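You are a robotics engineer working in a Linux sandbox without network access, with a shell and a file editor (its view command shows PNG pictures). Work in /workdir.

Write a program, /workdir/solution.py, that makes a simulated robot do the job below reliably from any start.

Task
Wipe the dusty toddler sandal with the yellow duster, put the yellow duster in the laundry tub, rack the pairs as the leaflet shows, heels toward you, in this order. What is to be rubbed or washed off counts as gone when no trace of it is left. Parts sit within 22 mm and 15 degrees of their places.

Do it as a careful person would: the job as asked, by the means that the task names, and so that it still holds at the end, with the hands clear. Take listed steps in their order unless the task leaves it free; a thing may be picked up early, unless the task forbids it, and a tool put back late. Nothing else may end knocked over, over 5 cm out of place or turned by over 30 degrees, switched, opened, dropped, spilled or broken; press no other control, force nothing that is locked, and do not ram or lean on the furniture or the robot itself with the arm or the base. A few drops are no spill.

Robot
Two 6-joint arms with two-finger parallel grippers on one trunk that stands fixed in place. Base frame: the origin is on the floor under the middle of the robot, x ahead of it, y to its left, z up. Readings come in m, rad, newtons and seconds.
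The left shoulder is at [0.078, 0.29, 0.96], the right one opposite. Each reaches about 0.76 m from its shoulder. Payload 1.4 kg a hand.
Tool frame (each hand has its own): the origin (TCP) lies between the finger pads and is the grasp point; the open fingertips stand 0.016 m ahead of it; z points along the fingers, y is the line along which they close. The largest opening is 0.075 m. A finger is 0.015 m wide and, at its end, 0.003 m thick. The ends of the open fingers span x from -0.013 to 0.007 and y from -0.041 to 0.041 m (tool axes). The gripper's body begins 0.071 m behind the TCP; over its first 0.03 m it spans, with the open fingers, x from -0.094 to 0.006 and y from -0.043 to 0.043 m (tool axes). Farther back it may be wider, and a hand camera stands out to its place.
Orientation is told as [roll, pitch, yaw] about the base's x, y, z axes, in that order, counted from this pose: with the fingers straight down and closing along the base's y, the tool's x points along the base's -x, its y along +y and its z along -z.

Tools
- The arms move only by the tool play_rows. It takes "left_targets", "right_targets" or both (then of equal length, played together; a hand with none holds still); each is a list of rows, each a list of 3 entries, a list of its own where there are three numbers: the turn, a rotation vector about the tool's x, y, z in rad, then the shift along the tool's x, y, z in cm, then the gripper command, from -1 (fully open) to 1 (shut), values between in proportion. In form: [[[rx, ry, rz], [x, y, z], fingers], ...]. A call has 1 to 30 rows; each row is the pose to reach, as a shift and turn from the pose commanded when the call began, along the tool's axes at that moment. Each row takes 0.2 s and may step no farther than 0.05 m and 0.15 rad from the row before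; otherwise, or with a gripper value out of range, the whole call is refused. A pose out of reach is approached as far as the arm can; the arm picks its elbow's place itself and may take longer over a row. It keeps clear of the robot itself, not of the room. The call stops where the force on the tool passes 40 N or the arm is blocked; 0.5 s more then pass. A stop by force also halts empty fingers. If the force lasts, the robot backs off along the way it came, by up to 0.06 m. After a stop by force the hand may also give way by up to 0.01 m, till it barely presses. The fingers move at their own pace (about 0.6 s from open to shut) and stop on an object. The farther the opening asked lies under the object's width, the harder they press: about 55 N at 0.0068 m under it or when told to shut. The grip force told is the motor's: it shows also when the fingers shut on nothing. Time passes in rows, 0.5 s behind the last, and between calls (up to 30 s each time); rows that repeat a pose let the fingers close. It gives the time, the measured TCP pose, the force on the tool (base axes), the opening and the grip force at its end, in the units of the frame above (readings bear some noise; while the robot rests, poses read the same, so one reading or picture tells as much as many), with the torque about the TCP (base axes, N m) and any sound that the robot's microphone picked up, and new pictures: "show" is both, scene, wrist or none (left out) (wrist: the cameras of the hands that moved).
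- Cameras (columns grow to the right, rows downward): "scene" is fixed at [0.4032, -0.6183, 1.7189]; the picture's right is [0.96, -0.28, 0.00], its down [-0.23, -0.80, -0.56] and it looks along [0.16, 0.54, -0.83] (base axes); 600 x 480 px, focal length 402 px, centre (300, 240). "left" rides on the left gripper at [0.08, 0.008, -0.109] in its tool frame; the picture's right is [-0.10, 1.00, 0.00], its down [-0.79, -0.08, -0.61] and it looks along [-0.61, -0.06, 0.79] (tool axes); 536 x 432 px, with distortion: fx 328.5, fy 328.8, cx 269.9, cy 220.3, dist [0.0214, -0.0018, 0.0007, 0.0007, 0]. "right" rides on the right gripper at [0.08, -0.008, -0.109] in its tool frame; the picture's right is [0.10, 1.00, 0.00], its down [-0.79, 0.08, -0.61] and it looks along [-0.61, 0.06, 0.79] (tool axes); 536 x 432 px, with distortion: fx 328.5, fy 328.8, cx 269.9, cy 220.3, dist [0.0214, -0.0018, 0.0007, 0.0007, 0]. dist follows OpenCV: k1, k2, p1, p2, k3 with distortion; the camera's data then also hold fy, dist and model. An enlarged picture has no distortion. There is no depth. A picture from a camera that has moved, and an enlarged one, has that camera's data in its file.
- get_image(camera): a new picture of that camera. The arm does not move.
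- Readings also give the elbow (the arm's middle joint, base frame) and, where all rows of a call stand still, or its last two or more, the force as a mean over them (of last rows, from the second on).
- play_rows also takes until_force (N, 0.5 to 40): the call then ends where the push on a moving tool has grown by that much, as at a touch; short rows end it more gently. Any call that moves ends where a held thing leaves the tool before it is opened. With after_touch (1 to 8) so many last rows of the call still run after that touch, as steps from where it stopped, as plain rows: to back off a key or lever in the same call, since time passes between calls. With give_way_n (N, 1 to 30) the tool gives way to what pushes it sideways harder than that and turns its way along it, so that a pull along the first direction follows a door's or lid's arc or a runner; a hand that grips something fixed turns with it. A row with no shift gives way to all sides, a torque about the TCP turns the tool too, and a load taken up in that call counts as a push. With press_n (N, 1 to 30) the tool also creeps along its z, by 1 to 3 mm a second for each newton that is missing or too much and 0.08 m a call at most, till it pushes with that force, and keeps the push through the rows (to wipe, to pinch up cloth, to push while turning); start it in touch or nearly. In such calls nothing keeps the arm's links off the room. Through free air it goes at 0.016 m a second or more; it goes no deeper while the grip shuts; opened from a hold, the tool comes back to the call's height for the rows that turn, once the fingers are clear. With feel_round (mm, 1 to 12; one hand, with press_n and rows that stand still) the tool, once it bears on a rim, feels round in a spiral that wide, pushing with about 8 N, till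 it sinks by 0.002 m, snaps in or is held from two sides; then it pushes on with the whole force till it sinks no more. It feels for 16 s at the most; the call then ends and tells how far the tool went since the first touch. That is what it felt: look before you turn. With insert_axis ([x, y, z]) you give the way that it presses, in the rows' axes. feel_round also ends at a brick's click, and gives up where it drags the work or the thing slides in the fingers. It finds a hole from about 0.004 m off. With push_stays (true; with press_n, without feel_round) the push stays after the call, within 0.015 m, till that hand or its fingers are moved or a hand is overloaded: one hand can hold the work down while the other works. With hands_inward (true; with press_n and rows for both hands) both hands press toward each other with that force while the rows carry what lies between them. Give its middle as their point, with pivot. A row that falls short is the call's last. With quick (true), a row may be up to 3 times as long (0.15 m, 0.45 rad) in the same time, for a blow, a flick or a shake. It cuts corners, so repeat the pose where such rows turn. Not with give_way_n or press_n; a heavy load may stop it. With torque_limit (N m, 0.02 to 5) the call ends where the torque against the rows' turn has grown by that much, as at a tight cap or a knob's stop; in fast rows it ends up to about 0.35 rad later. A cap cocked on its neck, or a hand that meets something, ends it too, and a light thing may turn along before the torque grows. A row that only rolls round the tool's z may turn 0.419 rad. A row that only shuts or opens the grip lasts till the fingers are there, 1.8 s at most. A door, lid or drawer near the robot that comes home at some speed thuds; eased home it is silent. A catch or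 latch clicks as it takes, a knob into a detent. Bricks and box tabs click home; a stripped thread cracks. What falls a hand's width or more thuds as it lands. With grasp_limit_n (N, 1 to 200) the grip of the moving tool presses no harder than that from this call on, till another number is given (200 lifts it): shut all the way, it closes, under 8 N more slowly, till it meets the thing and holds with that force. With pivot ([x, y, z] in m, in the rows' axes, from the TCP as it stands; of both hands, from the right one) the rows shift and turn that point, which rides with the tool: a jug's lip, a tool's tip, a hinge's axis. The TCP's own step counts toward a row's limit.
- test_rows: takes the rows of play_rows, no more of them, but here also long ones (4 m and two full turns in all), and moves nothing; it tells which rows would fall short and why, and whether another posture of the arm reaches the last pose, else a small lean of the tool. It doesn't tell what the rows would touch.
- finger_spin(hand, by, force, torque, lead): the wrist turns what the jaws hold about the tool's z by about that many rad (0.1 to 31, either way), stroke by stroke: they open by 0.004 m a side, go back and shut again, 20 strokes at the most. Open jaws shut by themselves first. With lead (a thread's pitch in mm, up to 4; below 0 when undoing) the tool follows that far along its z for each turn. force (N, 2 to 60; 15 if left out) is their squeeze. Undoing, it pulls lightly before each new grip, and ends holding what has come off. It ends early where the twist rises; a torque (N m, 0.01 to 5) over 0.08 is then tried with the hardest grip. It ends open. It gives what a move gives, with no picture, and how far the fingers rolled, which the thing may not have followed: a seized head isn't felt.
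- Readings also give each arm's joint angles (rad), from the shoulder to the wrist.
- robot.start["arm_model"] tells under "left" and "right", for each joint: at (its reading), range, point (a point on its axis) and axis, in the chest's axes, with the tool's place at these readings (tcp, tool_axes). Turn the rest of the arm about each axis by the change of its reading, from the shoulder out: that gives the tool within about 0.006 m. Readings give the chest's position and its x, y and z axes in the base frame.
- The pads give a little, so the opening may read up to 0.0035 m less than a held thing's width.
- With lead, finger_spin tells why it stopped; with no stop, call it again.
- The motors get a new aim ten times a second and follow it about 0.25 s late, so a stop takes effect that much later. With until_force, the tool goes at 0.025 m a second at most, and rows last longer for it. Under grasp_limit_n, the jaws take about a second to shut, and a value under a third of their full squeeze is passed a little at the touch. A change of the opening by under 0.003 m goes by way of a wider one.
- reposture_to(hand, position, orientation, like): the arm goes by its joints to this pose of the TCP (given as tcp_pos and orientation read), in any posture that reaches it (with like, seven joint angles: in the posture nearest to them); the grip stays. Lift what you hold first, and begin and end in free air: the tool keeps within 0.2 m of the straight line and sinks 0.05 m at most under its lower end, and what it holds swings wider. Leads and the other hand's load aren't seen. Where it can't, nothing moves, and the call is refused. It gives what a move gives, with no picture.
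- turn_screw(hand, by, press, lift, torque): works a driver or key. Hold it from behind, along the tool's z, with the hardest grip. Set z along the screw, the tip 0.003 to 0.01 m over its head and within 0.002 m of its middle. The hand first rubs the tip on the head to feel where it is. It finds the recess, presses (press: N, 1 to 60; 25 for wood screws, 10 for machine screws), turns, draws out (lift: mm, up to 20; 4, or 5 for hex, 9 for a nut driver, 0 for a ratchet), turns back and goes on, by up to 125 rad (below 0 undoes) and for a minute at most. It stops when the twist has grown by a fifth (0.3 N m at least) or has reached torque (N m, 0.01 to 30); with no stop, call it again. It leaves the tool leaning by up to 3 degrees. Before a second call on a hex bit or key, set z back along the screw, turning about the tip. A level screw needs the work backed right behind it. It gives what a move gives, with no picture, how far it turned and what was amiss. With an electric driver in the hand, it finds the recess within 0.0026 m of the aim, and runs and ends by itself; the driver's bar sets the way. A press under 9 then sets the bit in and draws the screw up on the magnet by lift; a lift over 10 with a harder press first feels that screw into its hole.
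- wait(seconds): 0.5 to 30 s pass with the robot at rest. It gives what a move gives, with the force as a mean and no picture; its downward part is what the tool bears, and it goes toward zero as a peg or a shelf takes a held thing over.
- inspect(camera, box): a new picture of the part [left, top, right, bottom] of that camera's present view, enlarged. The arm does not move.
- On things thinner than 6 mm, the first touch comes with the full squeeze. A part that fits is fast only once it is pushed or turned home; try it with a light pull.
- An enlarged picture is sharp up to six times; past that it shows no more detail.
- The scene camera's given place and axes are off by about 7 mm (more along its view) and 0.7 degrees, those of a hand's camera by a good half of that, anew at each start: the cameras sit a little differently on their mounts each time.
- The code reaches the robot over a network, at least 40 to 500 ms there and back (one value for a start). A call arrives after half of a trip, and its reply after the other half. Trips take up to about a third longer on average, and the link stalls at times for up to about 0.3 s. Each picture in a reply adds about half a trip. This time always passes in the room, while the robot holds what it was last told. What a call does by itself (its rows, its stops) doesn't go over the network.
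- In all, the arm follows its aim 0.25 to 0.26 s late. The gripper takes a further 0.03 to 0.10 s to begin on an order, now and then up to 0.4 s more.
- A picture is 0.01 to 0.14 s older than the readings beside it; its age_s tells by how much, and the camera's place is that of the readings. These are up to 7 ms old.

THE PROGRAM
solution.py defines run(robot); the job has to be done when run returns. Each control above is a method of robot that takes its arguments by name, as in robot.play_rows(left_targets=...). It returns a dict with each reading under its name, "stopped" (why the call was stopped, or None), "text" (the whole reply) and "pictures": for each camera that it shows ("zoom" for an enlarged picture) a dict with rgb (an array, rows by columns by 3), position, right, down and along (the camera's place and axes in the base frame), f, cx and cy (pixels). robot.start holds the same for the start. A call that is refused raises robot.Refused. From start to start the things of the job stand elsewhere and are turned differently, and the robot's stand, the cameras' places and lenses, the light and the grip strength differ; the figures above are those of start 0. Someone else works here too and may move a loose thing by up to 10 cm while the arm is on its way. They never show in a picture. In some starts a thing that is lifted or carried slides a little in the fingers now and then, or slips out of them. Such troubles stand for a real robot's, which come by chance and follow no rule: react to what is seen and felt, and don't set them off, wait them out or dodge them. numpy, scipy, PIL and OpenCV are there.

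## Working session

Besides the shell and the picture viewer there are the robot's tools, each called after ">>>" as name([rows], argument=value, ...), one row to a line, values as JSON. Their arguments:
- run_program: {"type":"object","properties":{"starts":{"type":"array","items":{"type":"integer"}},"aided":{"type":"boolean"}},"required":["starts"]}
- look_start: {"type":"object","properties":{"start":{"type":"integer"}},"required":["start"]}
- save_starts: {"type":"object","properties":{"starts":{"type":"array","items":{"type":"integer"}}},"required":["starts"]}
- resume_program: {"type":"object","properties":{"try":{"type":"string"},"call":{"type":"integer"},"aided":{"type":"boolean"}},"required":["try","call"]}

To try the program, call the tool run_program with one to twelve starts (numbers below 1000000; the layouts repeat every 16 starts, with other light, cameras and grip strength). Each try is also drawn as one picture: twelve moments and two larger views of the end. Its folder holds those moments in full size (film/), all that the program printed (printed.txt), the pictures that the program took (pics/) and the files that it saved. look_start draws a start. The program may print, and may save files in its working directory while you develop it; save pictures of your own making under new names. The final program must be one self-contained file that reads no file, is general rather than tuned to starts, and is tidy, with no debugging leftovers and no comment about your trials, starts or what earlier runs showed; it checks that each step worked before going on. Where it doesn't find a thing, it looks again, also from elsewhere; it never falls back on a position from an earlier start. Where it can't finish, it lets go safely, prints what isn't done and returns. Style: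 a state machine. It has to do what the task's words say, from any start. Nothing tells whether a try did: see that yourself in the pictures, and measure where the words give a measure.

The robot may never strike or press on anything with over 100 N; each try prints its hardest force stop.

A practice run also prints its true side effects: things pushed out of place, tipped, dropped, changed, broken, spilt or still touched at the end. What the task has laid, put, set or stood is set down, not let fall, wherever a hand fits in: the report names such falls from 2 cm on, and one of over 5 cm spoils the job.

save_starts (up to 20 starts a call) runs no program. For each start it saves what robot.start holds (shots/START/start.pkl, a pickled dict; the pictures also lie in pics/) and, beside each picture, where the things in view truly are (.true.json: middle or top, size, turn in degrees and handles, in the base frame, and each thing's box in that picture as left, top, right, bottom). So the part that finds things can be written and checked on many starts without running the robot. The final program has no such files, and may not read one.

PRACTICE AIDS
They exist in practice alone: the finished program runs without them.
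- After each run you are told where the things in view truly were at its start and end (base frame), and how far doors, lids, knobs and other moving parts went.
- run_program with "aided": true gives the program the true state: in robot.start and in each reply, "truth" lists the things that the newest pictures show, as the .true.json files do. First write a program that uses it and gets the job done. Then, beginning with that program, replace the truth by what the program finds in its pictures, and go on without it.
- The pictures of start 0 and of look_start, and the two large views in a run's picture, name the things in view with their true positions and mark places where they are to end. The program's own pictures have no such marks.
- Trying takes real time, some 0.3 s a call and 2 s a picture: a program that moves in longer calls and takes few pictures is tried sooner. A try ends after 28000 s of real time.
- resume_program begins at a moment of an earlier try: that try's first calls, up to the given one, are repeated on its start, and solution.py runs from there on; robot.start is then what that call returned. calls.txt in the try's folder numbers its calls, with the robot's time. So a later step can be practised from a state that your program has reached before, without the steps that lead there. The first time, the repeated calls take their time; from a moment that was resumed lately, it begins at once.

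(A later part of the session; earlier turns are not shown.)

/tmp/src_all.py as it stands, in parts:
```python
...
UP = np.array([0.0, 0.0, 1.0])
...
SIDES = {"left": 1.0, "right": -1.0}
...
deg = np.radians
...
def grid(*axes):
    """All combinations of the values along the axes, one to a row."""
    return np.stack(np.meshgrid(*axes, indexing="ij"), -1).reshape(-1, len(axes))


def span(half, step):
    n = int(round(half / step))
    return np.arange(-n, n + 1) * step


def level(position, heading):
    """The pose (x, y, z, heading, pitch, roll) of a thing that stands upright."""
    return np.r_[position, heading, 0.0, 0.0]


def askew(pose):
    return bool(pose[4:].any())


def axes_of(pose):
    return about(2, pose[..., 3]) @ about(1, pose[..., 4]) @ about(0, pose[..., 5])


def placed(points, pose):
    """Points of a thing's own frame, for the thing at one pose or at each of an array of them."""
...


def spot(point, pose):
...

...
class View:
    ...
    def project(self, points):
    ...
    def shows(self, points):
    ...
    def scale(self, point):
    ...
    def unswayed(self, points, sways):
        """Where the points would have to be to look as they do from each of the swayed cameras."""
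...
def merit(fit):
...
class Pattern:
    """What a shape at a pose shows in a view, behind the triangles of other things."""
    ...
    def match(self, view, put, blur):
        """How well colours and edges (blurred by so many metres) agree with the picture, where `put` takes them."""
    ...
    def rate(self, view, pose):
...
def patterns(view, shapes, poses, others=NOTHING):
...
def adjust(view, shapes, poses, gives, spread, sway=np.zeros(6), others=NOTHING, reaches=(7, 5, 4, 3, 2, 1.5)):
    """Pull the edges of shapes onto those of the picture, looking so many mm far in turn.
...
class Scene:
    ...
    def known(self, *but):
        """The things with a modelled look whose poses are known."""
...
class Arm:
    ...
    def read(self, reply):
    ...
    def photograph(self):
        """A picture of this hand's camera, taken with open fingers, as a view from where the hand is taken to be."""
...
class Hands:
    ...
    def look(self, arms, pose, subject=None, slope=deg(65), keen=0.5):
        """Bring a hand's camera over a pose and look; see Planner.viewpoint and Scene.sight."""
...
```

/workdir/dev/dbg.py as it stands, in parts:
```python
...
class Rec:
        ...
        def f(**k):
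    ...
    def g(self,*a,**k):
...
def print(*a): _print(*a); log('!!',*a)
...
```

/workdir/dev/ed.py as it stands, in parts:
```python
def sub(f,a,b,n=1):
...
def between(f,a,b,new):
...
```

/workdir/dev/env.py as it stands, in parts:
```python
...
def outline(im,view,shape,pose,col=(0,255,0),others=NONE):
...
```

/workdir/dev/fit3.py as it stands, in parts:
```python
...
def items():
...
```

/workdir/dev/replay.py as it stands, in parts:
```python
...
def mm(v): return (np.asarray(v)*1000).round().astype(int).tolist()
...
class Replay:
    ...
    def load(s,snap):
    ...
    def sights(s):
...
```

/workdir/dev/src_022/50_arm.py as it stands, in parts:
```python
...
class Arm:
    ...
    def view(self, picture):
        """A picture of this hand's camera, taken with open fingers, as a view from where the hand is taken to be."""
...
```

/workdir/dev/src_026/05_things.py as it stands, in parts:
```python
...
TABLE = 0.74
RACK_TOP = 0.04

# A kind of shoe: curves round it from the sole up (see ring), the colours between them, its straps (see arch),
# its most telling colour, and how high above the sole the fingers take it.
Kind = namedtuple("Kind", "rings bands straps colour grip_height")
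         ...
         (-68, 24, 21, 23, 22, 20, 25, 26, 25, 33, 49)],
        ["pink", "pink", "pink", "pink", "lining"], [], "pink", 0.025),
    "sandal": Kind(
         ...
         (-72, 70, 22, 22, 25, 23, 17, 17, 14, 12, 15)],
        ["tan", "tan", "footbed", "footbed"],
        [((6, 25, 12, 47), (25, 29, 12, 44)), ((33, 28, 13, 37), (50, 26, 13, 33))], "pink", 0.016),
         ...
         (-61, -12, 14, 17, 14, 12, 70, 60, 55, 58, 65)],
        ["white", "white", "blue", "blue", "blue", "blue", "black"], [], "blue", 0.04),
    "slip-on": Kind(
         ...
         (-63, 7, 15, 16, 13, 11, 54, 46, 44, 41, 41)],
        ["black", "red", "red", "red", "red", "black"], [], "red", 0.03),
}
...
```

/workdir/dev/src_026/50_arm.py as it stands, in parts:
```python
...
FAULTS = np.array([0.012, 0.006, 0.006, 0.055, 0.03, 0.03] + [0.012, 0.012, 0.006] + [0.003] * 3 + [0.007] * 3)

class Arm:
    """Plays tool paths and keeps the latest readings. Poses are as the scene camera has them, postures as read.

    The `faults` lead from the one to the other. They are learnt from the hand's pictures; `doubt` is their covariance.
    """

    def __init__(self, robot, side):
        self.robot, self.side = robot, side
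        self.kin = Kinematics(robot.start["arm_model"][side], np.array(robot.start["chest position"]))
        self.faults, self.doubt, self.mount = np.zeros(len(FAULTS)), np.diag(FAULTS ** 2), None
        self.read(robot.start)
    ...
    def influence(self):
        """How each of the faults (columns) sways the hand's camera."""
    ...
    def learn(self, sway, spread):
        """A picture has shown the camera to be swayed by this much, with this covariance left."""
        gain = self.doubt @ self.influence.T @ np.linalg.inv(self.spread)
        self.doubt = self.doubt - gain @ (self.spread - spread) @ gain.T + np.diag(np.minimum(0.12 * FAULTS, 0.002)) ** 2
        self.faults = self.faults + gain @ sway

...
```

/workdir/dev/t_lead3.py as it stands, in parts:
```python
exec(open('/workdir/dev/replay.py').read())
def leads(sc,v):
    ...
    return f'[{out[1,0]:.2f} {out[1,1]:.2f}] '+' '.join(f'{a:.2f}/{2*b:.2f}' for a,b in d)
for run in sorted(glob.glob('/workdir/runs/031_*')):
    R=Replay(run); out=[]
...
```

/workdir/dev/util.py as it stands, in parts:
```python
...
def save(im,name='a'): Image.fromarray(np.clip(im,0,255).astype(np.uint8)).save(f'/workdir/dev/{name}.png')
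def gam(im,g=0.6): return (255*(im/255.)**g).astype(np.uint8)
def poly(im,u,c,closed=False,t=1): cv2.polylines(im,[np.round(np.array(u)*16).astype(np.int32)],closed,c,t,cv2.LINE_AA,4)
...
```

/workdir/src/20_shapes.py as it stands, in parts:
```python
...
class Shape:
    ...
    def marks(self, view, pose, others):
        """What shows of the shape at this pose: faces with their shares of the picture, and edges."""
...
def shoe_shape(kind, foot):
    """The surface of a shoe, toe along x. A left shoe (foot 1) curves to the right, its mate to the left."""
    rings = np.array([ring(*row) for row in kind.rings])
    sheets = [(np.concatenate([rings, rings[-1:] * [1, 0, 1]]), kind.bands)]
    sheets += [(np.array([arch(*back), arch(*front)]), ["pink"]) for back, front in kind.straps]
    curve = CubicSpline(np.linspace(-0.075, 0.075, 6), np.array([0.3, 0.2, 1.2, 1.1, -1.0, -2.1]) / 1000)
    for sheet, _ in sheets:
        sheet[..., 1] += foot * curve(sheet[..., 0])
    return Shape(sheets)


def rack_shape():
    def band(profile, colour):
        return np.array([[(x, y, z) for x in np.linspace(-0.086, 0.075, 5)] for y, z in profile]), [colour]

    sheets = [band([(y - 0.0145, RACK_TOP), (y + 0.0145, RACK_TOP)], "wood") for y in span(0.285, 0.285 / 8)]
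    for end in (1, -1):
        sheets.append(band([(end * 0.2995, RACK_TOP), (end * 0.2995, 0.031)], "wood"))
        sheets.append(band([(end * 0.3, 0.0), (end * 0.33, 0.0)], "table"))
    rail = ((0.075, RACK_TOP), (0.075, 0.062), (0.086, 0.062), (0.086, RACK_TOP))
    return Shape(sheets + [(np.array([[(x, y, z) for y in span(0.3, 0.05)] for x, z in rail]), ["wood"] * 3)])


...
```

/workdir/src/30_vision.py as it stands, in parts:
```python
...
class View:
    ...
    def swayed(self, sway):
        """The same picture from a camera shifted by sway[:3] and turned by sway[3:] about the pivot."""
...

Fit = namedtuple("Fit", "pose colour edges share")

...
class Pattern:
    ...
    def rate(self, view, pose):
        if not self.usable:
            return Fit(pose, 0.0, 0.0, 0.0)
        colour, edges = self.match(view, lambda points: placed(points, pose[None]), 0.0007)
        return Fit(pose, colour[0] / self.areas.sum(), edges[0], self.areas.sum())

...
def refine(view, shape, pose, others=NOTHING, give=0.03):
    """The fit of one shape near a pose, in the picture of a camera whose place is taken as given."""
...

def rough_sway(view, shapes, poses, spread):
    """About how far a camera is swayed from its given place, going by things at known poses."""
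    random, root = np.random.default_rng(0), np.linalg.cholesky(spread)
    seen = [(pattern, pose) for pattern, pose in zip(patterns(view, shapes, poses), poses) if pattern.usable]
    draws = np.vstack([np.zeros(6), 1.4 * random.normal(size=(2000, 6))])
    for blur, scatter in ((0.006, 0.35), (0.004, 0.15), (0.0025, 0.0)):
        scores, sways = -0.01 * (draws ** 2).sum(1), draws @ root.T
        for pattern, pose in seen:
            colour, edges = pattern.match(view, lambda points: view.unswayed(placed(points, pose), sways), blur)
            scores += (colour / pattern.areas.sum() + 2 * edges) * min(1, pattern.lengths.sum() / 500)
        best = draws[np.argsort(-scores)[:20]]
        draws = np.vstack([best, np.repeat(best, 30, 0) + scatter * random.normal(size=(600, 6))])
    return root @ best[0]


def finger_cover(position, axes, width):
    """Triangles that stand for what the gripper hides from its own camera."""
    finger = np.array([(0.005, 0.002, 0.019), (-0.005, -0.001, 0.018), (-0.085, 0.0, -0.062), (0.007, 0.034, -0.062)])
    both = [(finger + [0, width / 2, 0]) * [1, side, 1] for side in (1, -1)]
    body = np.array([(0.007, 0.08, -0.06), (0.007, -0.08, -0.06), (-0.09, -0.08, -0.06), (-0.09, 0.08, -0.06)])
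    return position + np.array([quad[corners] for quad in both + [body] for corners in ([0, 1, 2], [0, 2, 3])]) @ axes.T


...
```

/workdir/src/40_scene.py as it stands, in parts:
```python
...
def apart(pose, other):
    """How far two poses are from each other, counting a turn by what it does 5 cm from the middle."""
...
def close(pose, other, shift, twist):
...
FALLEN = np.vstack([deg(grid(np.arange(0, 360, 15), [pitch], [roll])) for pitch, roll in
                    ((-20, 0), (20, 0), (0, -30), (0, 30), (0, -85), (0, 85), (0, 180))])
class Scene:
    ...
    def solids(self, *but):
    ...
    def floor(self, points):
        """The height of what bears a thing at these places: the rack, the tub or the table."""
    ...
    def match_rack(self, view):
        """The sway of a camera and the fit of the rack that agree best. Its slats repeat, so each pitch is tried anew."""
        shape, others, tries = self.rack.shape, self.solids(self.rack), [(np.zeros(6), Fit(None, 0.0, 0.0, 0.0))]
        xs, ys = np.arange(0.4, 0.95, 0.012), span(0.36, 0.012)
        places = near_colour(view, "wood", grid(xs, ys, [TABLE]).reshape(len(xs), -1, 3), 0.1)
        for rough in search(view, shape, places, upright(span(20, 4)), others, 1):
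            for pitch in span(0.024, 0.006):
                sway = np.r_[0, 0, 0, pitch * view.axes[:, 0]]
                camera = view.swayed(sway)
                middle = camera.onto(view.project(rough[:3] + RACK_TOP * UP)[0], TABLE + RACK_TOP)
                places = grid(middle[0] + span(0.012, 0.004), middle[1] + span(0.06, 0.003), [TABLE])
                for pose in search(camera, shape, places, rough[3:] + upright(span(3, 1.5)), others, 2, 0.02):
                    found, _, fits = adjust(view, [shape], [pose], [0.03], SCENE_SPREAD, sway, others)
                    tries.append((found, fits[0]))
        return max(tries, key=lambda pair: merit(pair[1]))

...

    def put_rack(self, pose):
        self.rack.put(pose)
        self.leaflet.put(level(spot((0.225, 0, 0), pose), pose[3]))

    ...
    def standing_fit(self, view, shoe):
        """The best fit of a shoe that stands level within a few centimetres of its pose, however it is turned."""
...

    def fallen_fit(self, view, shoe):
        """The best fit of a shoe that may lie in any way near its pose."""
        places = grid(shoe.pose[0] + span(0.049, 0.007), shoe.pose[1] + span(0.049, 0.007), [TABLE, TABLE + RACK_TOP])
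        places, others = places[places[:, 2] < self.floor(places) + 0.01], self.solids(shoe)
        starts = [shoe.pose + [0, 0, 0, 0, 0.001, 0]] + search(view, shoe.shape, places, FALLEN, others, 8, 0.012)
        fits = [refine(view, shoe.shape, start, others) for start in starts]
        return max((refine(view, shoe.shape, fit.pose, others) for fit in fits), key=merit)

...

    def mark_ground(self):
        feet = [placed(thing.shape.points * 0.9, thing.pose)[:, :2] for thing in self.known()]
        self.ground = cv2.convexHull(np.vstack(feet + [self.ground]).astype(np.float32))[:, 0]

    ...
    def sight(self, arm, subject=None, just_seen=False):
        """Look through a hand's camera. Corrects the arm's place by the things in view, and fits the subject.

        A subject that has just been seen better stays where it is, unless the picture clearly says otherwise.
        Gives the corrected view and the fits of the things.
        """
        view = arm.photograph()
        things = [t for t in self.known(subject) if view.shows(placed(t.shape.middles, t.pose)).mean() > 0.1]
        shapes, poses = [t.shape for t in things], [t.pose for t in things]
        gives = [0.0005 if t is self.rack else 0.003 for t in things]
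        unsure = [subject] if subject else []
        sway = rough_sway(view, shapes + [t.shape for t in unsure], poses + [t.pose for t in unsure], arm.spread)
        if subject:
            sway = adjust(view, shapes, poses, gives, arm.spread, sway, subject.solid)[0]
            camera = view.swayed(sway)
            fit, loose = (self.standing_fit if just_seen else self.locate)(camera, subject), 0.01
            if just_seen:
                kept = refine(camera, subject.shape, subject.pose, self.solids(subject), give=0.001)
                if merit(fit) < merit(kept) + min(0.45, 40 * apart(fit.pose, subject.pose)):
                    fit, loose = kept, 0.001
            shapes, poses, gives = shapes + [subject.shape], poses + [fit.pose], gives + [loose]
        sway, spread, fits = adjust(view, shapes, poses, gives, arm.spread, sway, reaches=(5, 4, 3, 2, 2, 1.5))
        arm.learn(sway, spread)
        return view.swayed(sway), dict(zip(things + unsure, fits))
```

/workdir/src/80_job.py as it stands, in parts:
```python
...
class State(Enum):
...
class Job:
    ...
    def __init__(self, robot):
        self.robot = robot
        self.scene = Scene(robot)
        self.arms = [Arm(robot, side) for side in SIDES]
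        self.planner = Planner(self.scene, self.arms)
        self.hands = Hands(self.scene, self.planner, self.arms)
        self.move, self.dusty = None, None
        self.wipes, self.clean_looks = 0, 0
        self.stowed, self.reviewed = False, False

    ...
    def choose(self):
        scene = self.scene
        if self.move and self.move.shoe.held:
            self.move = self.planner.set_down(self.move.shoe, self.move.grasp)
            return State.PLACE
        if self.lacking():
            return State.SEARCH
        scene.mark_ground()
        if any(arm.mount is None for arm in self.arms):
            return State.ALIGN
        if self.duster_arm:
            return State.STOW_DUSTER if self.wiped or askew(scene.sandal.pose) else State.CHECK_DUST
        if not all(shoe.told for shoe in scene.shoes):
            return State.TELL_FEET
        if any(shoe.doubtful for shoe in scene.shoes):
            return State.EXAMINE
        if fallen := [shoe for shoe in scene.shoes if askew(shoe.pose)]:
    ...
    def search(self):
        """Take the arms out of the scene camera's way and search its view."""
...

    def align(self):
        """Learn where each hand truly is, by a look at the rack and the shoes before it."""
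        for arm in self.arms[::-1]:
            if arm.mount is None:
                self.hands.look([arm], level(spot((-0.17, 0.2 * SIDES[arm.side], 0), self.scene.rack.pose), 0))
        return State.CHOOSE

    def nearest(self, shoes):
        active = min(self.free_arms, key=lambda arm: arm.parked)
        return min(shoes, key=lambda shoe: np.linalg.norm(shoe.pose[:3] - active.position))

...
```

View /workdir/dev/a.png

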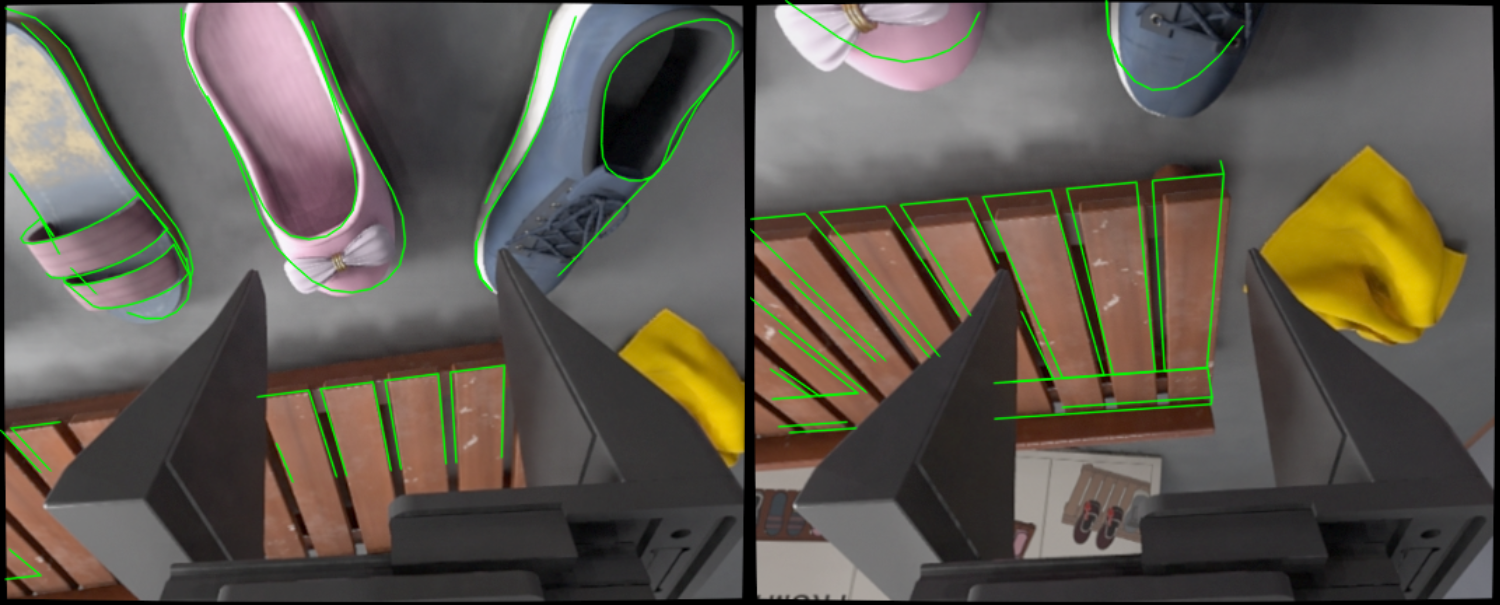

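```bash
cd /workdir && cat > dev/t_multi.py <<'E'
import time,sys
part=int(sys.argv[1])
exec(open('/workdir/dev/replay.py').read())
def rough2(view, shapes, poses, spread, width, seed):
    random, root = np.random.default_rng(seed), np.linalg.cholesky(spread)
    seen = [(pattern, pose) for pattern, pose in zip(patterns(view, shapes, poses), poses) if pattern.usable]
    draws = np.vstack([np.zeros(6), width * random.normal(size=(2000, 6))])
    for blur, scatter in ((0.006, 0.25), (0.004, 0.11), (0.0025, 0.0)):
        scores, sways = -0.01 * (draws ** 2).sum(1), draws @ root.T
        for pattern, pose in seen:
            colour, edges = pattern.match(view, lambda points: view.unswayed(placed(points, pose), sways), blur)
            scores += (colour / pattern.areas.sum() + 2 * edges) * min(1, pattern.lengths.sum() / 500)
        best = draws[np.argsort(-scores)[:20]]
        draws = np.vstack([best, np.repeat(best, 30, 0) + width*scatter * random.normal(size=(600, 6))])
    return root @ best[0]
out=[]
runs=sorted(glob.glob('/workdir/runs/031_*'))+['/workdir/runs/025_start%d'%s for s in (21,23,25,26,28,29,31,32)]
for run in runs[part::2]:
    R=Replay(run)
    for i,(n,st,arm,sub_) in enumerate(R.sights()):
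        if '025' in run and (i>3 and i%5): continue
        sc=R.scene; view=arm.photograph()
        things=[t for t in sc.known() if view.shows(placed(t.shape.middles,t.pose)).mean()>.1]
        shapes,poses=[t.shape for t in things],[t.pose for t in things]; gives=[.0005 if t is sc.rack else .003 for t in things]
        res=[]; t0=time.time()
        for width,seed in ((1.4,0),(1.4,1),(.8,2),(2.2,3),(3,4)):
            s0=rough2(view,shapes,poses,arm.spread,width,seed)
            sw,_,fits=adjust(view,shapes,poses,gives,arm.spread,s0)
            res.append((sum(merit(f)*min(1,f.share*(4 if t is sc.rack else 1.5)) for f,t in zip(fits,things))-.01*sw@np.linalg.inv(arm.spread)@sw,sw))
        b=max(res,key=lambda r:r[0]); out.append([b[0]-r[0] for r in res])
        if b[0]-res[0][0]>.2: print(run[-8:],i,n,st,np.round([r[0] for r in res],2),mm(res[0][1]),mm(b[1]),flush=True)
out=np.array(out); print(len(out),'loss>.2',(out>.2).sum(0),'>.4',(out>.4).sum(0),'t',time.time()-t0)
E
(OMP_NUM_THREADS=1 python3 dev/t_multi.py 0 > /tmp/m0.txt &  OMP_NUM_THREADS=1 python3 dev/t_multi.py 1 > /tmp/m1.txt; wait); cat /tmp/m0.txt /tmp/m1.txt
```

```text
start129 0 24 CHOOSE [7.53 7.66 7.91 7.49 7.18] [-29, 7, 2, 29, -14, -48] [-28, 6, 4, 33, 6, -56]
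start129 2 29 CHOOSE [9.29 9.63 9.43 8.87 8.68] [-20, 8, 3, 2, 13, -19] [-22, 8, 1, -1, -3, -18]
start133 0 24 CHOOSE [9.49 9.79 9.62 9.13 9.35] [-15, 4, 3, -18, -27, 10] [-15, 5, 2, -33, -22, 11]
start133 2 29 CHOOSE [8.62 8.48 8.91 8.79 8.16] [-18, 6, -1, -10, 7, 28] [-17, 7, -3, -16, -3, 22]
_start41 0 24 CHOOSE [9.54 9.32 9.68 9.76 9.03] [-10, -1, -2, -42, 47, 7] [-11, -2, -2, -46, 45, 13]
_start21 35 355 PICK [8.76 9.01 8.93 9.01 8.89] [-1, 3, 0, -28, -7, 11] [0, 3, 0, -28, -7, 11]
_start25 1 18 ALIGN [7.79 8.27 7.63 7.5  8.  ] [7, 13, 6, 14, 25, -39] [13, 10, 1, 20, 20, -51]
_start28 50 472 EXAMINE [14.61 14.71 14.66 14.72 14.82] [-1, 0, -1, 0, 1, 0] [-1, 1, -1, -1, 1, 1]
_start31 20 194 PICK [7.72 7.93 7.87 7.63 7.73] [-3, 0, -1, 7, -11, -4] [-3, 0, -1, 11, -9, -3]
_start31 30 293 EXAMINE [10.8  10.89 11.66 10.76 10.91] [2, -1, 0, 7, -1, -4] [2, -1, 0, 6, 0, -3]
82 loss>.2 [10  9 11 12 20] >.4 [ 2  7  6  8 12] t 2.560847520828247
start158 0 24 CHOOSE [8.11 8.22 8.22 8.34 8.26] [3, -11, 0, -9, 42, 17] [4, -7, 1, -43, 56, 1]
start171 0 24 CHOOSE [6.38 6.28 6.64 6.17 6.6 ] [-3, 2, 3, -30, 13, -3] [-5, 0, 5, -19, -1, 0]
start171 2 29 CHOOSE [5.68 5.78 5.85 5.92 6.13] [-4, 7, -2, 23, 14, 12] [-1, 6, -4, 35, 35, 16]
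_start40 0 24 CHOOSE [8.45 8.8  8.4  8.56 8.23] [13, 11, 5, -8, -44, -24] [14, 8, 6, 12, -31, -10]
_start26 1 18 ALIGN [8.64 9.04 8.77 8.42 9.07] [3, 4, 4, -20, -9, -4] [4, 1, 1, -9, -14, 3]
_start29 1 18 ALIGN [8.4  8.73 8.64 8.   8.84] [7, 10, 1, 21, 7, -45] [10, 4, 5, 70, 52, -31]
81 loss>.2 [ 6  3  8 11  9] >.4 [3 0 0 5 4] t 2.1322214603424072
```

```bash
cd /workdir && cat > /tmp/e4.py <<'E'
exec(open('/workdir/dev/ed.py').read())
between('30_vision.py','def rough_sway(','def finger_cover(','''def rough_sways(view, shapes, poses, spread):
    """Some guesses at how far a camera is swayed from its given place, going by things at known poses."""
    random, root = np.random.default_rng(0), np.linalg.cholesky(spread)
    seen = [(pattern, pose) for pattern, pose in zip(patterns(view, shapes, poses), poses) if pattern.usable]
    for width in (0.8, 1.3, 2.0):
        draws = np.vstack([np.zeros(6), width * random.normal(size=(1500, 6))])
        for blur, scatter in ((0.006, 0.3), (0.004, 0.15), (0.003, 0.07), (0.002, 0.0)):
            scores, sways = -0.01 * (draws ** 2).sum(1), draws @ root.T
            for pattern, pose in seen:
                colour, edges = pattern.match(view, lambda points: view.unswayed(placed(points, pose), sways), blur)
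                scores += (colour / pattern.areas.sum() + 2 * edges) * min(1, pattern.lengths.sum() / 500)
            best = draws[np.argsort(-scores)[:15]]
            draws = np.vstack([best, np.repeat(best, 30, 0) + width * scatter * random.normal(size=(450, 6))])
        yield root @ best[0]


def best_sway(view, shapes, poses, gives, spread):
    """How far a camera is swayed from its given place, going by things at known poses; see adjust."""
    def score(result):
        sway, _, fits = result
        return sum(merit(fit) * min(1, fit.length / 500) for fit in fits) - 0.01 * sway @ np.linalg.solve(spread, sway)

    return max((adjust(view, shapes, poses, gives, spread, sway) for sway in rough_sways(view, shapes, poses, spread)), key=score)[0]


''')
sub('30_vision.py','''Fit = namedtuple("Fit", "pose colour edges share")''','''# How well colours and edges agree, the share of the thing that shows, and the length of its edges in the picture.
Fit = namedtuple("Fit", "pose colour edges share length", defaults=[None, 0.0, 0.0, 0.0, 0.0])''')
sub('30_vision.py','return Fit(pose, 0.0, 0.0, 0.0)','return Fit(pose)')
sub('30_vision.py','edges[0], self.areas.sum())','edges[0], self.areas.sum(), self.lengths.sum())')
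sub('40_scene.py','Fit(None, 0.0, 0.0, 0.0)','Fit()')
between('40_scene.py','        view = arm.photograph()','            fit, loose = (','''        view = arm.photograph()
        things = [t for t in self.known(subject) if view.shows(placed(t.shape.middles, t.pose)).mean() > 0.1]
        things += [subject] if subject else []
        shapes, poses = [t.shape for t in things], [t.pose for t in things]
        gives = [0.0005 if t is self.rack else 0.01 if t is subject else 0.003 for t in things]
        sway = best_sway(view, shapes, poses, gives, arm.spread)
        if subject:
            camera = view.swayed(sway)
''')
between('40_scene.py','            fit, loose = (',None,'''            fit = (self.standing_fit if just_seen else self.locate)(camera, subject)
            if just_seen:
                kept = refine(camera, subject.shape, subject.pose, self.solids(subject), give=0.001)
                if merit(fit) < merit(kept) + min(0.45, 40 * apart(fit.pose, subject.pose)):
                    fit, gives[-1] = kept, 0.001
            poses[-1] = fit.pose
        sway, spread, fits = adjust(view, shapes, poses, gives, arm.spread, sway, reaches=(5, 4, 3, 2, 2, 1.5))
        arm.learn(sway, spread)
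        return view.swayed(sway), dict(zip(things, fits))


''')
sub('50_arm.py','''with this covariance left."""
        gain = self.doubt @ self.influence.T @ np.linalg.inv(self.spread)
        self.doubt = self.doubt - gain @ (self.spread - spread) @ gain.T + np.diag(np.minimum(0.12 * FAULTS, 0.002)) ** 2
''','''with this covariance left. It is not fully trusted."""
        gain = self.doubt @ self.influence.T @ np.linalg.inv(self.spread)
        self.doubt = self.doubt - TRUST * gain @ (self.spread - spread) @ gain.T + np.diag(np.minimum(0.12 * FAULTS, 0.002)) ** 2
''')
sub('50_arm.py','''

class Arm:''','''TRUST = 0.85


class Arm:''')
E
python3 /tmp/e4.py; cat > dev/t_seq.py <<'E'
import time,sys
exec(open('/workdir/dev/replay.py').read())
TRUST=float(sys.argv[1])
def seq(run,most=99):
    R=Replay(run); st={}; out=[]
    for i,(n,tag,arm,sub_) in enumerate(R.sights()):
        if i>=most: break
        if arm.side in st: arm.faults,arm.doubt=st[arm.side]
        v,fits=R.scene.sight(arm,sub_,just_seen=tag=='PICK'); st[arm.side]=arm.faults,arm.doubt
        w=np.array([min(1,f.length/500) for f in fits.values()]); out.append(w@[merit(f) for f in fits.values()]/w.sum())
    return out
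A=[]; t0=time.time()
for run in sorted(glob.glob('/workdir/runs/031_*')): A.append(seq(run))
print(np.round(A,2).T, np.mean(A,0).round(3),(time.time()-t0)/48)
E
(OMP_NUM_THREADS=1 python3 dev/t_seq.py 1.0 > /tmp/m0.txt &  OMP_NUM_THREADS=1 python3 dev/t_seq.py 0.85 > /tmp/m1.txt; wait); cat /tmp/m0.txt /tmp/m1.txt
```

```text
[[2.09 2.21 2.25 2.26 2.15 2.19 2.23 2.14 2.23 1.98 2.24 2.17]
 [2.16 2.3  2.34 2.25 2.11 2.19 2.3  2.36 2.38 2.05 2.18 2.47]
 [2.31 2.27 2.25 2.25 2.15 2.34 2.27 2.23 2.17 2.23 2.16 2.09]
 [2.44 2.25 2.51 2.47 2.42 2.52 2.52 2.57 2.08 2.5  2.01 2.41]] [2.178 2.258 2.226 2.392] 0.9051835636297861
[[2.09 2.21 2.25 2.26 2.15 2.19 2.23 2.14 2.23 1.98 2.24 2.17]
 [2.18 2.3  2.36 2.29 2.13 2.22 2.33 2.42 2.4  2.05 2.19 2.47]
 [2.31 2.27 2.25 2.25 2.15 2.34 2.27 2.23 2.17 2.23 2.16 2.09]
 [2.45 2.26 2.52 2.51 2.43 2.54 2.52 2.6  2.15 2.5  2.04 2.41]] [2.178 2.278 2.226 2.41 ] 0.8772744735081991
```

```bash
cd /workdir && cat > /tmp/o.py <<'E'
exec(open('/workdir/dev/replay.py').read())
ims=[]
for run,ks in (('27',[3]),('41',[3]),('40',[0,1])):
    R=Replay('/workdir/runs/031_start'+run); st={}
    for i,(n,tag,arm,sub_) in enumerate(R.sights()):
        if arm.side in st: arm.faults,arm.doubt=st[arm.side]
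        v,fits=R.scene.sight(arm); st[arm.side]=arm.faults,arm.doubt
        if i in ks:
            im=gam(v.rgb,.7).copy()
            for t,f in fits.items(): outline(im,v,t.shape,f.pose,others=R.scene.solids(t))
            ims.append(im); print(run,{t.name:np.round([f.colour,f.edges,f.length],2) for t,f in fits.items()})
save(np.vstack([np.hstack(ims[:2]),np.hstack(ims[2:])]))
E
OMP_NUM_THREADS=1 python3 /tmp/o.py
```

```text
27 {'rack': array([   0.88,    0.85, 2788.58]), 'right clog': array([  0.56,   0.38, 224.25]), 'left trainer': array([  0.51,   0.76, 329.42])}
41 {'rack': array([   0.89,    0.82, 2961.35]), 'left clog': array([0., 0., 0.]), 'right trainer': array([  0.39,   0.17, 184.64])}
40 {'rack': array([   0.97,    0.77, 2392.05]), 'tub': array([  1.  ,   0.49, 363.66]), 'left sandal': array([  0.64,   0.62, 807.8 ]), 'right trainer': array([  0.37,   0.67, 764.42]), 'left slip-on': array([  0.53,   0.65, 547.96])}
40 {'rack': array([   0.9 ,    0.79, 2877.19]), 'tub': array([  1.  ,   0.52, 582.85]), 'left sandal': array([ -0.01,   0.62, 252.37]), 'right trainer': array([0., 0., 0.])}
```

View /workdir/dev/a.png

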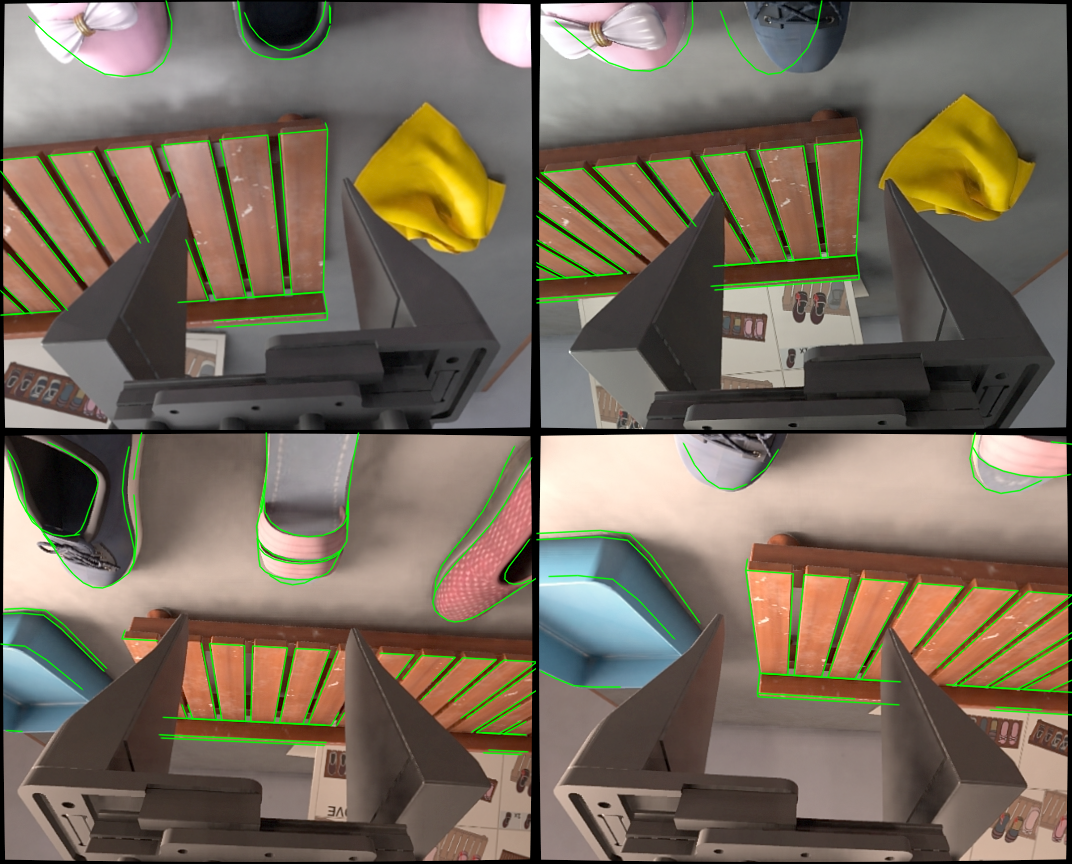

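```bash
cd /workdir && cat > /tmp/e5.py <<'E'
exec(open('/workdir/dev/ed.py').read())
sub('05_things.py','''# A kind of shoe: curves round it from the sole up (see ring), the colours between them, its straps (see arch),
# its most telling colour, and how high above the sole the fingers take it.''','''# A kind of shoe: curves round it from the sole up (see ring), the colours below, between and within them,
# its straps (see arch), its most telling colour, and how high above the sole the fingers take it.''')
sub('05_things.py','["pink", "pink", "pink", "pink", "lining"]','["pink", "pink", "pink", "pink", "pink", "lining"]')
sub('05_things.py','["tan", "tan", "footbed", "footbed"]','["tan", "tan", "tan", "footbed", "footbed"]')
sub('05_things.py','["white", "white", "blue",','["white", "white", "white", "blue",')
sub('05_things.py','["black", "red", "red",','["white", "black", "red", "red",')
sub('05_things.py','RACK_TOP = 0.04\n','RACK_TOP = 0.04\nSLAT_PITCH = 0.285 / 8\n')
sub('20_shapes.py','span(0.285, 0.285 / 8)','span(0.285, SLAT_PITCH)')
sub('20_shapes.py','np.concatenate([rings, rings[-1:] * [1, 0, 1]])','np.concatenate([rings[:1] * [1, 0, 1], rings, rings[-1:] * [1, 0, 1]])')
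sub('40_scene.py','''    def put_rack(''','''    def count_slats(self, view):
        """Shift the rack by a slat if a close view of its end shows that it ends elsewhere."""
        poses = [level(spot((0, slats * SLAT_PITCH, 0), self.rack.pose), self.rack.pose[3]) for slats in (0, -1, 1)]
        merits = [merit(Pattern(view, self.rack.shape, pose, self.solids(self.rack)).rate(view, pose)) for pose in poses]
        self.put_rack(poses[np.argmax(np.add(merits, [0.08, 0, 0]))])

    def put_rack(''')
between('80_job.py','    def align(self):','    def nearest(','''    def align(self):
        """Learn where a hand truly is by a look at the shoes before the rack, and see where the rack ends."""
        arm, rack = self.unaligned[-1], self.scene.rack
        self.hands.look([arm], level(spot((-0.17, 0.2 * SIDES[arm.side], 0), rack.pose), 0))
        self.scene.count_slats(self.hands.look([arm], level(spot((-0.06, 0.27 * SIDES[arm.side], 0), rack.pose), 0))[0])
        self.unaligned.remove(arm)
        return State.CHOOSE

''')
sub('80_job.py','if any(arm.mount is None for arm in self.arms):','if self.unaligned:')
sub('80_job.py','''        self.move, self.dusty = None, None
''','''        self.unaligned = list(self.arms)
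        self.move, self.dusty = None, None
''')
between('40_scene.py','    def fallen_fit(','    def mark_ground(','''    def fallen_fits(self, view, shoe):
        """Fits of a shoe that may lie in any way near its pose, each slid along the line of sight until it rests."""
        places = grid(shoe.pose[0] + span(0.049, 0.007), shoe.pose[1] + span(0.049, 0.007), [TABLE, TABLE + RACK_TOP])
        places, others = places[places[:, 2] < self.floor(places) + 0.01], self.solids(shoe)
        for start in [shoe.pose + [0, 0, 0, 0, 0.001, 0], *search(view, shoe.shape, places, FALLEN, others, 12, 0.012)]:
            pose = refine(view, shoe.shape, start, others).pose
            for give in (0.02, 0.003):
                gaps, ray = self.gaps(shoe, pose), pose[:3] - view.eye
                drop = np.clip(gaps[gaps > -0.025].min(initial=0.02), -0.02, 0.02)
                fit = refine(view, shoe.shape, pose - np.r_[ray * drop / ray[2], 0, 0, 0], others, give)
                pose = fit.pose
            yield fit

    def gaps(self, shoe, pose):
        """How high the points of a shoe at this pose are above what bears it."""
        points = placed(shoe.shape.points * [0.95, 0.9, 1], pose)
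        return points[:, 2] - self.floor(points)

    def locate(self, view, shoe):
        """The fit of a shoe near its pose in a close view: standing, unless it clearly does not."""
        def credit(fit):
            return merit(fit) - 2 * np.mean(self.gaps(shoe, fit.pose) < -0.01)

        standing = self.standing_fit(view, shoe)
        if credit(standing) > 2.1 and not askew(shoe.pose):
            return standing
        fallen = max(self.fallen_fits(view, shoe), key=credit)
        return fallen if credit(fallen) > credit(standing) + 0.2 and not close(fallen.pose, standing.pose, 0.012, deg(8)) else standing

''')
E
python3 /tmp/e5.py
cat > dev/t_fallen2.py <<'E'
import time,sys
part=int(sys.argv[1])
exec(open('/workdir/dev/replay.py').read())
CASES={'026_start27':[118,122],'026_start34':[57,137,180],'026_start35':[141,162],'026_start37':[58],'026_start38':[145,214],'026_start39':[56,64],'026_start40':[365,384,408],'026_start41':[70,95,158,325],'026_start45':[120],'026_start46':[95]}
for s in (21,23,25,26,28,29,31,32): CASES['025_start%d'%s]=None
exec(open('/workdir/dev/more_cases.py').read())
out=[]
for run,ns in list(CASES.items())[part::2]:
    R=Replay('/workdir/runs/'+run); k=0
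    for n,st,arm,sub_ in R.sights():
        if sub_ is None or st=='PICK' and ns is None: continue
        k+=1
        if (k%7!=3 if ns is None else n not in ns): continue
        keep={}
        def locate(view,shoe):
            keep['v']=view; keep['fits']=[R.scene.standing_fit(view,shoe)]+list(R.scene.fallen_fits(view,shoe)); return keep['fits'][0]
        R.scene.locate=locate; R.scene.sight(arm,sub_); v=keep['v']
        T=min([t for t in R.C[n][3]['truth'] if sub_.name.split()[1] in t['name']],key=lambda t:np.linalg.norm(np.array(t['centre'][:2])-sub_.pose[:2]))
        rows=[]
        for f in keep['fits']:
            P=placed(sub_.shape.points,f.pose); g=R.scene.gaps(sub_,f.pose); A=axes_of(f.pose)
            area=cv2.contourArea(cv2.convexHull(v.project(P)[0].astype(np.float32)))
            rows.append(dict(pose=f.pose,colour=f.colour,edges=f.edges,share=f.share,length=f.length,area=area,sunk=np.mean(g<-.01),gap=g.min(),tilt=np.degrees(np.arccos(A[2,2])),mid=spot((0,0,T['size'][2]/2),f.pose),scale=v.scale(sub_.pose[:3]),st=close(f.pose,keep['fits'][0].pose,.012,deg(8))))
        c=v.project(sub_.pose[:3]+.02*UP)[0].astype(int).clip(130,[406,302])
        out.append(dict(run=run,n=n,name=sub_.name,T=T,rows=rows,crop=gam(v.rgb,.7)[c[1]-130:c[1]+130,c[0]-130:c[0]+130],segs=[(v.project(placed(sub_.shape.points,f.pose))[0]-c+130)[sub_.shape.marks(v,f.pose,R.scene.solids(sub_))[2]] for f in keep['fits']]))
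pickle.dump(out,open(f'/tmp/fall{part}.pkl','wb'))
E
touch dev/more_cases.py; time (OMP_NUM_THREADS=1 python3 dev/t_fallen2.py 0 &  OMP_NUM_THREADS=1 python3 dev/t_fallen2.py 1; wait)
cat > dev/t_fallen3.py <<'E'
import sys; sys.path.insert(0,'/workdir/dev')
from util import *
D=pickle.load(open('/tmp/fall0.pkl','rb'))+pickle.load(open('/tmp/fall1.pkl','rb'))
def right(r,T): return abs(r['tilt']-T['tilt'])<(7 if T['tilt']<45 else 20) and (T['tilt']>60 or abs((np.degrees(r['pose'][3])-T['yaw']-90+180)%360-180)<15)
S={'merit':lambda r:r['colour']+2*r['edges']-2*r['sunk']}
for e0 in (.35,.45):
  for L in (.6,.8):
    S[f'ev{e0},{L}']=lambda r,e0=e0,L=L:r['colour']*min(1.3,r['share']*r['area']/.008/r['scale']**2)+2*(r['edges']-e0)*r['length']/L/r['scale']-2*r['sunk']
S['mix']=lambda r:r['colour']+2*r['edges']-2*r['sunk']+.5*r['share']+.5*r['length']/r['scale']
for k,f in S.items():
    lead=[];ctl=[]
    for d in D:
        rows=d['rows']; b=max([r for r in rows[1:] if not r['st']],key=f,default=None)
        if b is None: continue
        if d['T']['tilt']>3: lead.append(f"{f(b)-f(rows[0]):.2f}{'' if right(b,d['T']) else '!' if any(right(r,d['T']) for r in rows[1:]) else '?'}")
        else: ctl.append(f(b)-f(rows[0]))
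    print(k,' '.join(lead),'\n    controls',len(ctl),np.sort(ctl)[-6:].round(2))
print([(d['run'][-2:],d['n'],d['name'].split()[1][:3],d['T']['tilt']) for d in D if d['T']['tilt']>3])
E
python3 dev/t_fallen3.py
```

```text
merit 0.93 1.22 0.66 0.64 0.91 1.78 0.29 0.26 0.42 0.70 0.28 0.58 0.69 0.68 0.74 0.79 0.63 0.56 0.70? 0.90 0.53 
    controls 47 [-0.21 -0.18 -0.18 -0.02 -0.01  0.34]
ev0.35,0.6 1.33 1.59 0.57 0.62 1.29 1.74 0.30! 0.25! 0.34! 0.98 0.63 0.90 0.86 1.04 1.36 1.36 0.88 0.70 0.77? 1.07 0.57 
    controls 47 [-0.06 -0.02 -0.02 -0.    0.04  0.41]
ev0.35,0.8 1.14 1.37 0.46 0.52 1.29 1.49 0.25! 0.22! 0.27! 0.84 0.54 0.70 0.75 0.87 1.19 1.20 0.77 0.58 0.71? 0.89 0.46 
    controls 47 [-0.05 -0.03 -0.02  0.01  0.03  0.43]
ev0.45,0.6 1.31 1.58 0.56 0.61 1.25 1.72 0.26! 0.26! 0.29! 0.96 0.61 0.86 0.85 1.01 1.31 1.31 0.87 0.71 0.73? 1.03 0.54 
    controls 47 [-0.08 -0.07 -0.05 -0.    0.03  0.43]
ev0.45,0.8 1.13 1.37 0.45 0.52 1.26 1.48 0.23! 0.22! 0.23 0.83 0.52 0.68 0.74 0.85 1.15 1.16 0.76 0.58 0.68? 0.86 0.44 
    controls 47 [-0.07 -0.07 -0.04  0.01  0.03  0.45]
mix 0.96 1.23 0.67 0.68 0.99 1.80 0.14! 0.06! 0.31 0.72 0.31 0.63 0.70 0.70 0.82 0.87 0.65 0.56 0.82? 0.91 0.64 
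    controls 47 [-0.16 -0.13 -0.13 -0.01 -0.01  0.15]
[('27', 118, 'san', 18), ('27', 122, 'san', 18), ('35', 141, 'sli', 94), ('35', 162, 'sli', 94), ('38', 145, 'san', 30), ('38', 214, 'san', 9), ('40', 365, 'clo', 165), ('40', 384, 'clo', 164), ('40', 408, 'clo', 165), ('45', 120, 'san', 17), ('34', 57, 'clo', 17), ('34', 137, 'san', 16), ('34', 180, 'san', 17), ('37', 58, 'clo', 23), ('39', 56, 'clo', 33), ('39', 64, 'clo', 33), ('41', 70, 'clo', 24), ('41', 95, 'tra', 15), ('41', 158, 'tra', 4), ('41', 325, 'tra', 31), ('46', 95, 'clo', 81)]
real	5m9.579s
user	9m38.458s
sys	0m4.747s
```

```bash
cd /workdir
cat > dev/t_fallen4.py <<'E'
exec(open('/workdir/dev/t_fallen3.py').read().split('for e0')[0])
f=S['merit']; ims=[]
for d in D:
    rows=d['rows']; i=max(range(1,len(rows)),key=lambda i:f(rows[i])-9*rows[i]['st']); lead=f(rows[i])-f(rows[0])
    if rows[i]['st']: continue
    if (d['T']['tilt']<=3 and lead>.1) or (d['T']['tilt']>3 and (lead<.45 or not right(rows[i],d['T']))):
        print(d['run'],d['n'],d['name'],d['T']['tilt'],d['T']['centre'])
        for j in (0,i):
            r=rows[j]; print('   ',(r['pose'][:3]*1000).round(),np.degrees(r['pose'][3:]).round(),np.round([r[k] for k in ('colour','edges','share','sunk','gap')],2))
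            im=d['crop'].copy()
            for s in d['segs'][j]: poly(im,s,(0,255,0) if j else (255,255,0))
            ims.append(im)
while len(ims)%6: ims.append(ims[0]*0)
save(np.vstack([np.hstack(ims[i:i+6]) for i in range(0,len(ims),6)]))
E
python3 dev/t_fallen4.py
```

```text
026_start40 365 right clog 165 [0.67, 0.389, 0.759]
    [683. 396. 740.] [1. 0. 0.] [0.95 0.51 1.   0.   0.  ]
    [690. 398. 787.] [  4.  -4. 179.] [0.89 0.68 0.99 0.   0.  ]
026_start40 384 right clog 164 [0.533, 0.247, 0.758]
    [548. 251. 740.] [1. 0. 0.] [0.95 0.61 1.   0.   0.  ]
    [546. 250. 782.] [  2. -12. 183.] [ 0.98  0.72  1.    0.   -0.  ]
026_start40 408 right clog 165 [0.716, 0.231, 0.798]
    [730. 239. 780.] [1. 0. 0.] [0.92 0.56 1.   0.   0.  ]
    [722. 238. 823.] [  1. -13. 184.] [0.92 0.77 1.   0.   0.  ]
026_start34 57 left clog 17 [0.569, 0.225, 0.782]
    [579. 212. 740.] [6. 0. 0.] [ 0.92  0.73  1.    0.05 -0.04]
    [580. 210. 759.] [  1. -19.   1.] [ 0.89  0.83  0.99  0.   -0.  ]
026_start41 158 right trainer 4 [0.62, -0.044, 0.814]
    [612. -39. 740.] [536.   0.   0.] [ 0.27  0.35  0.86  0.21 -0.04]
    [589. -60. 785.] [10. 11.  0.] [ 0.27  0.48  0.99  0.   -0.  ]
025_start26 128 left clog 0 [0.438, 0.176, 0.765]
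    [476. 169. 740.] [342.   0.   0.] [0.27 0.52 0.83 0.   0.  ]
    [443. 190. 755.] [159.  -9. -20.] [0.66 0.49 0.52 0.   0.  ]
```

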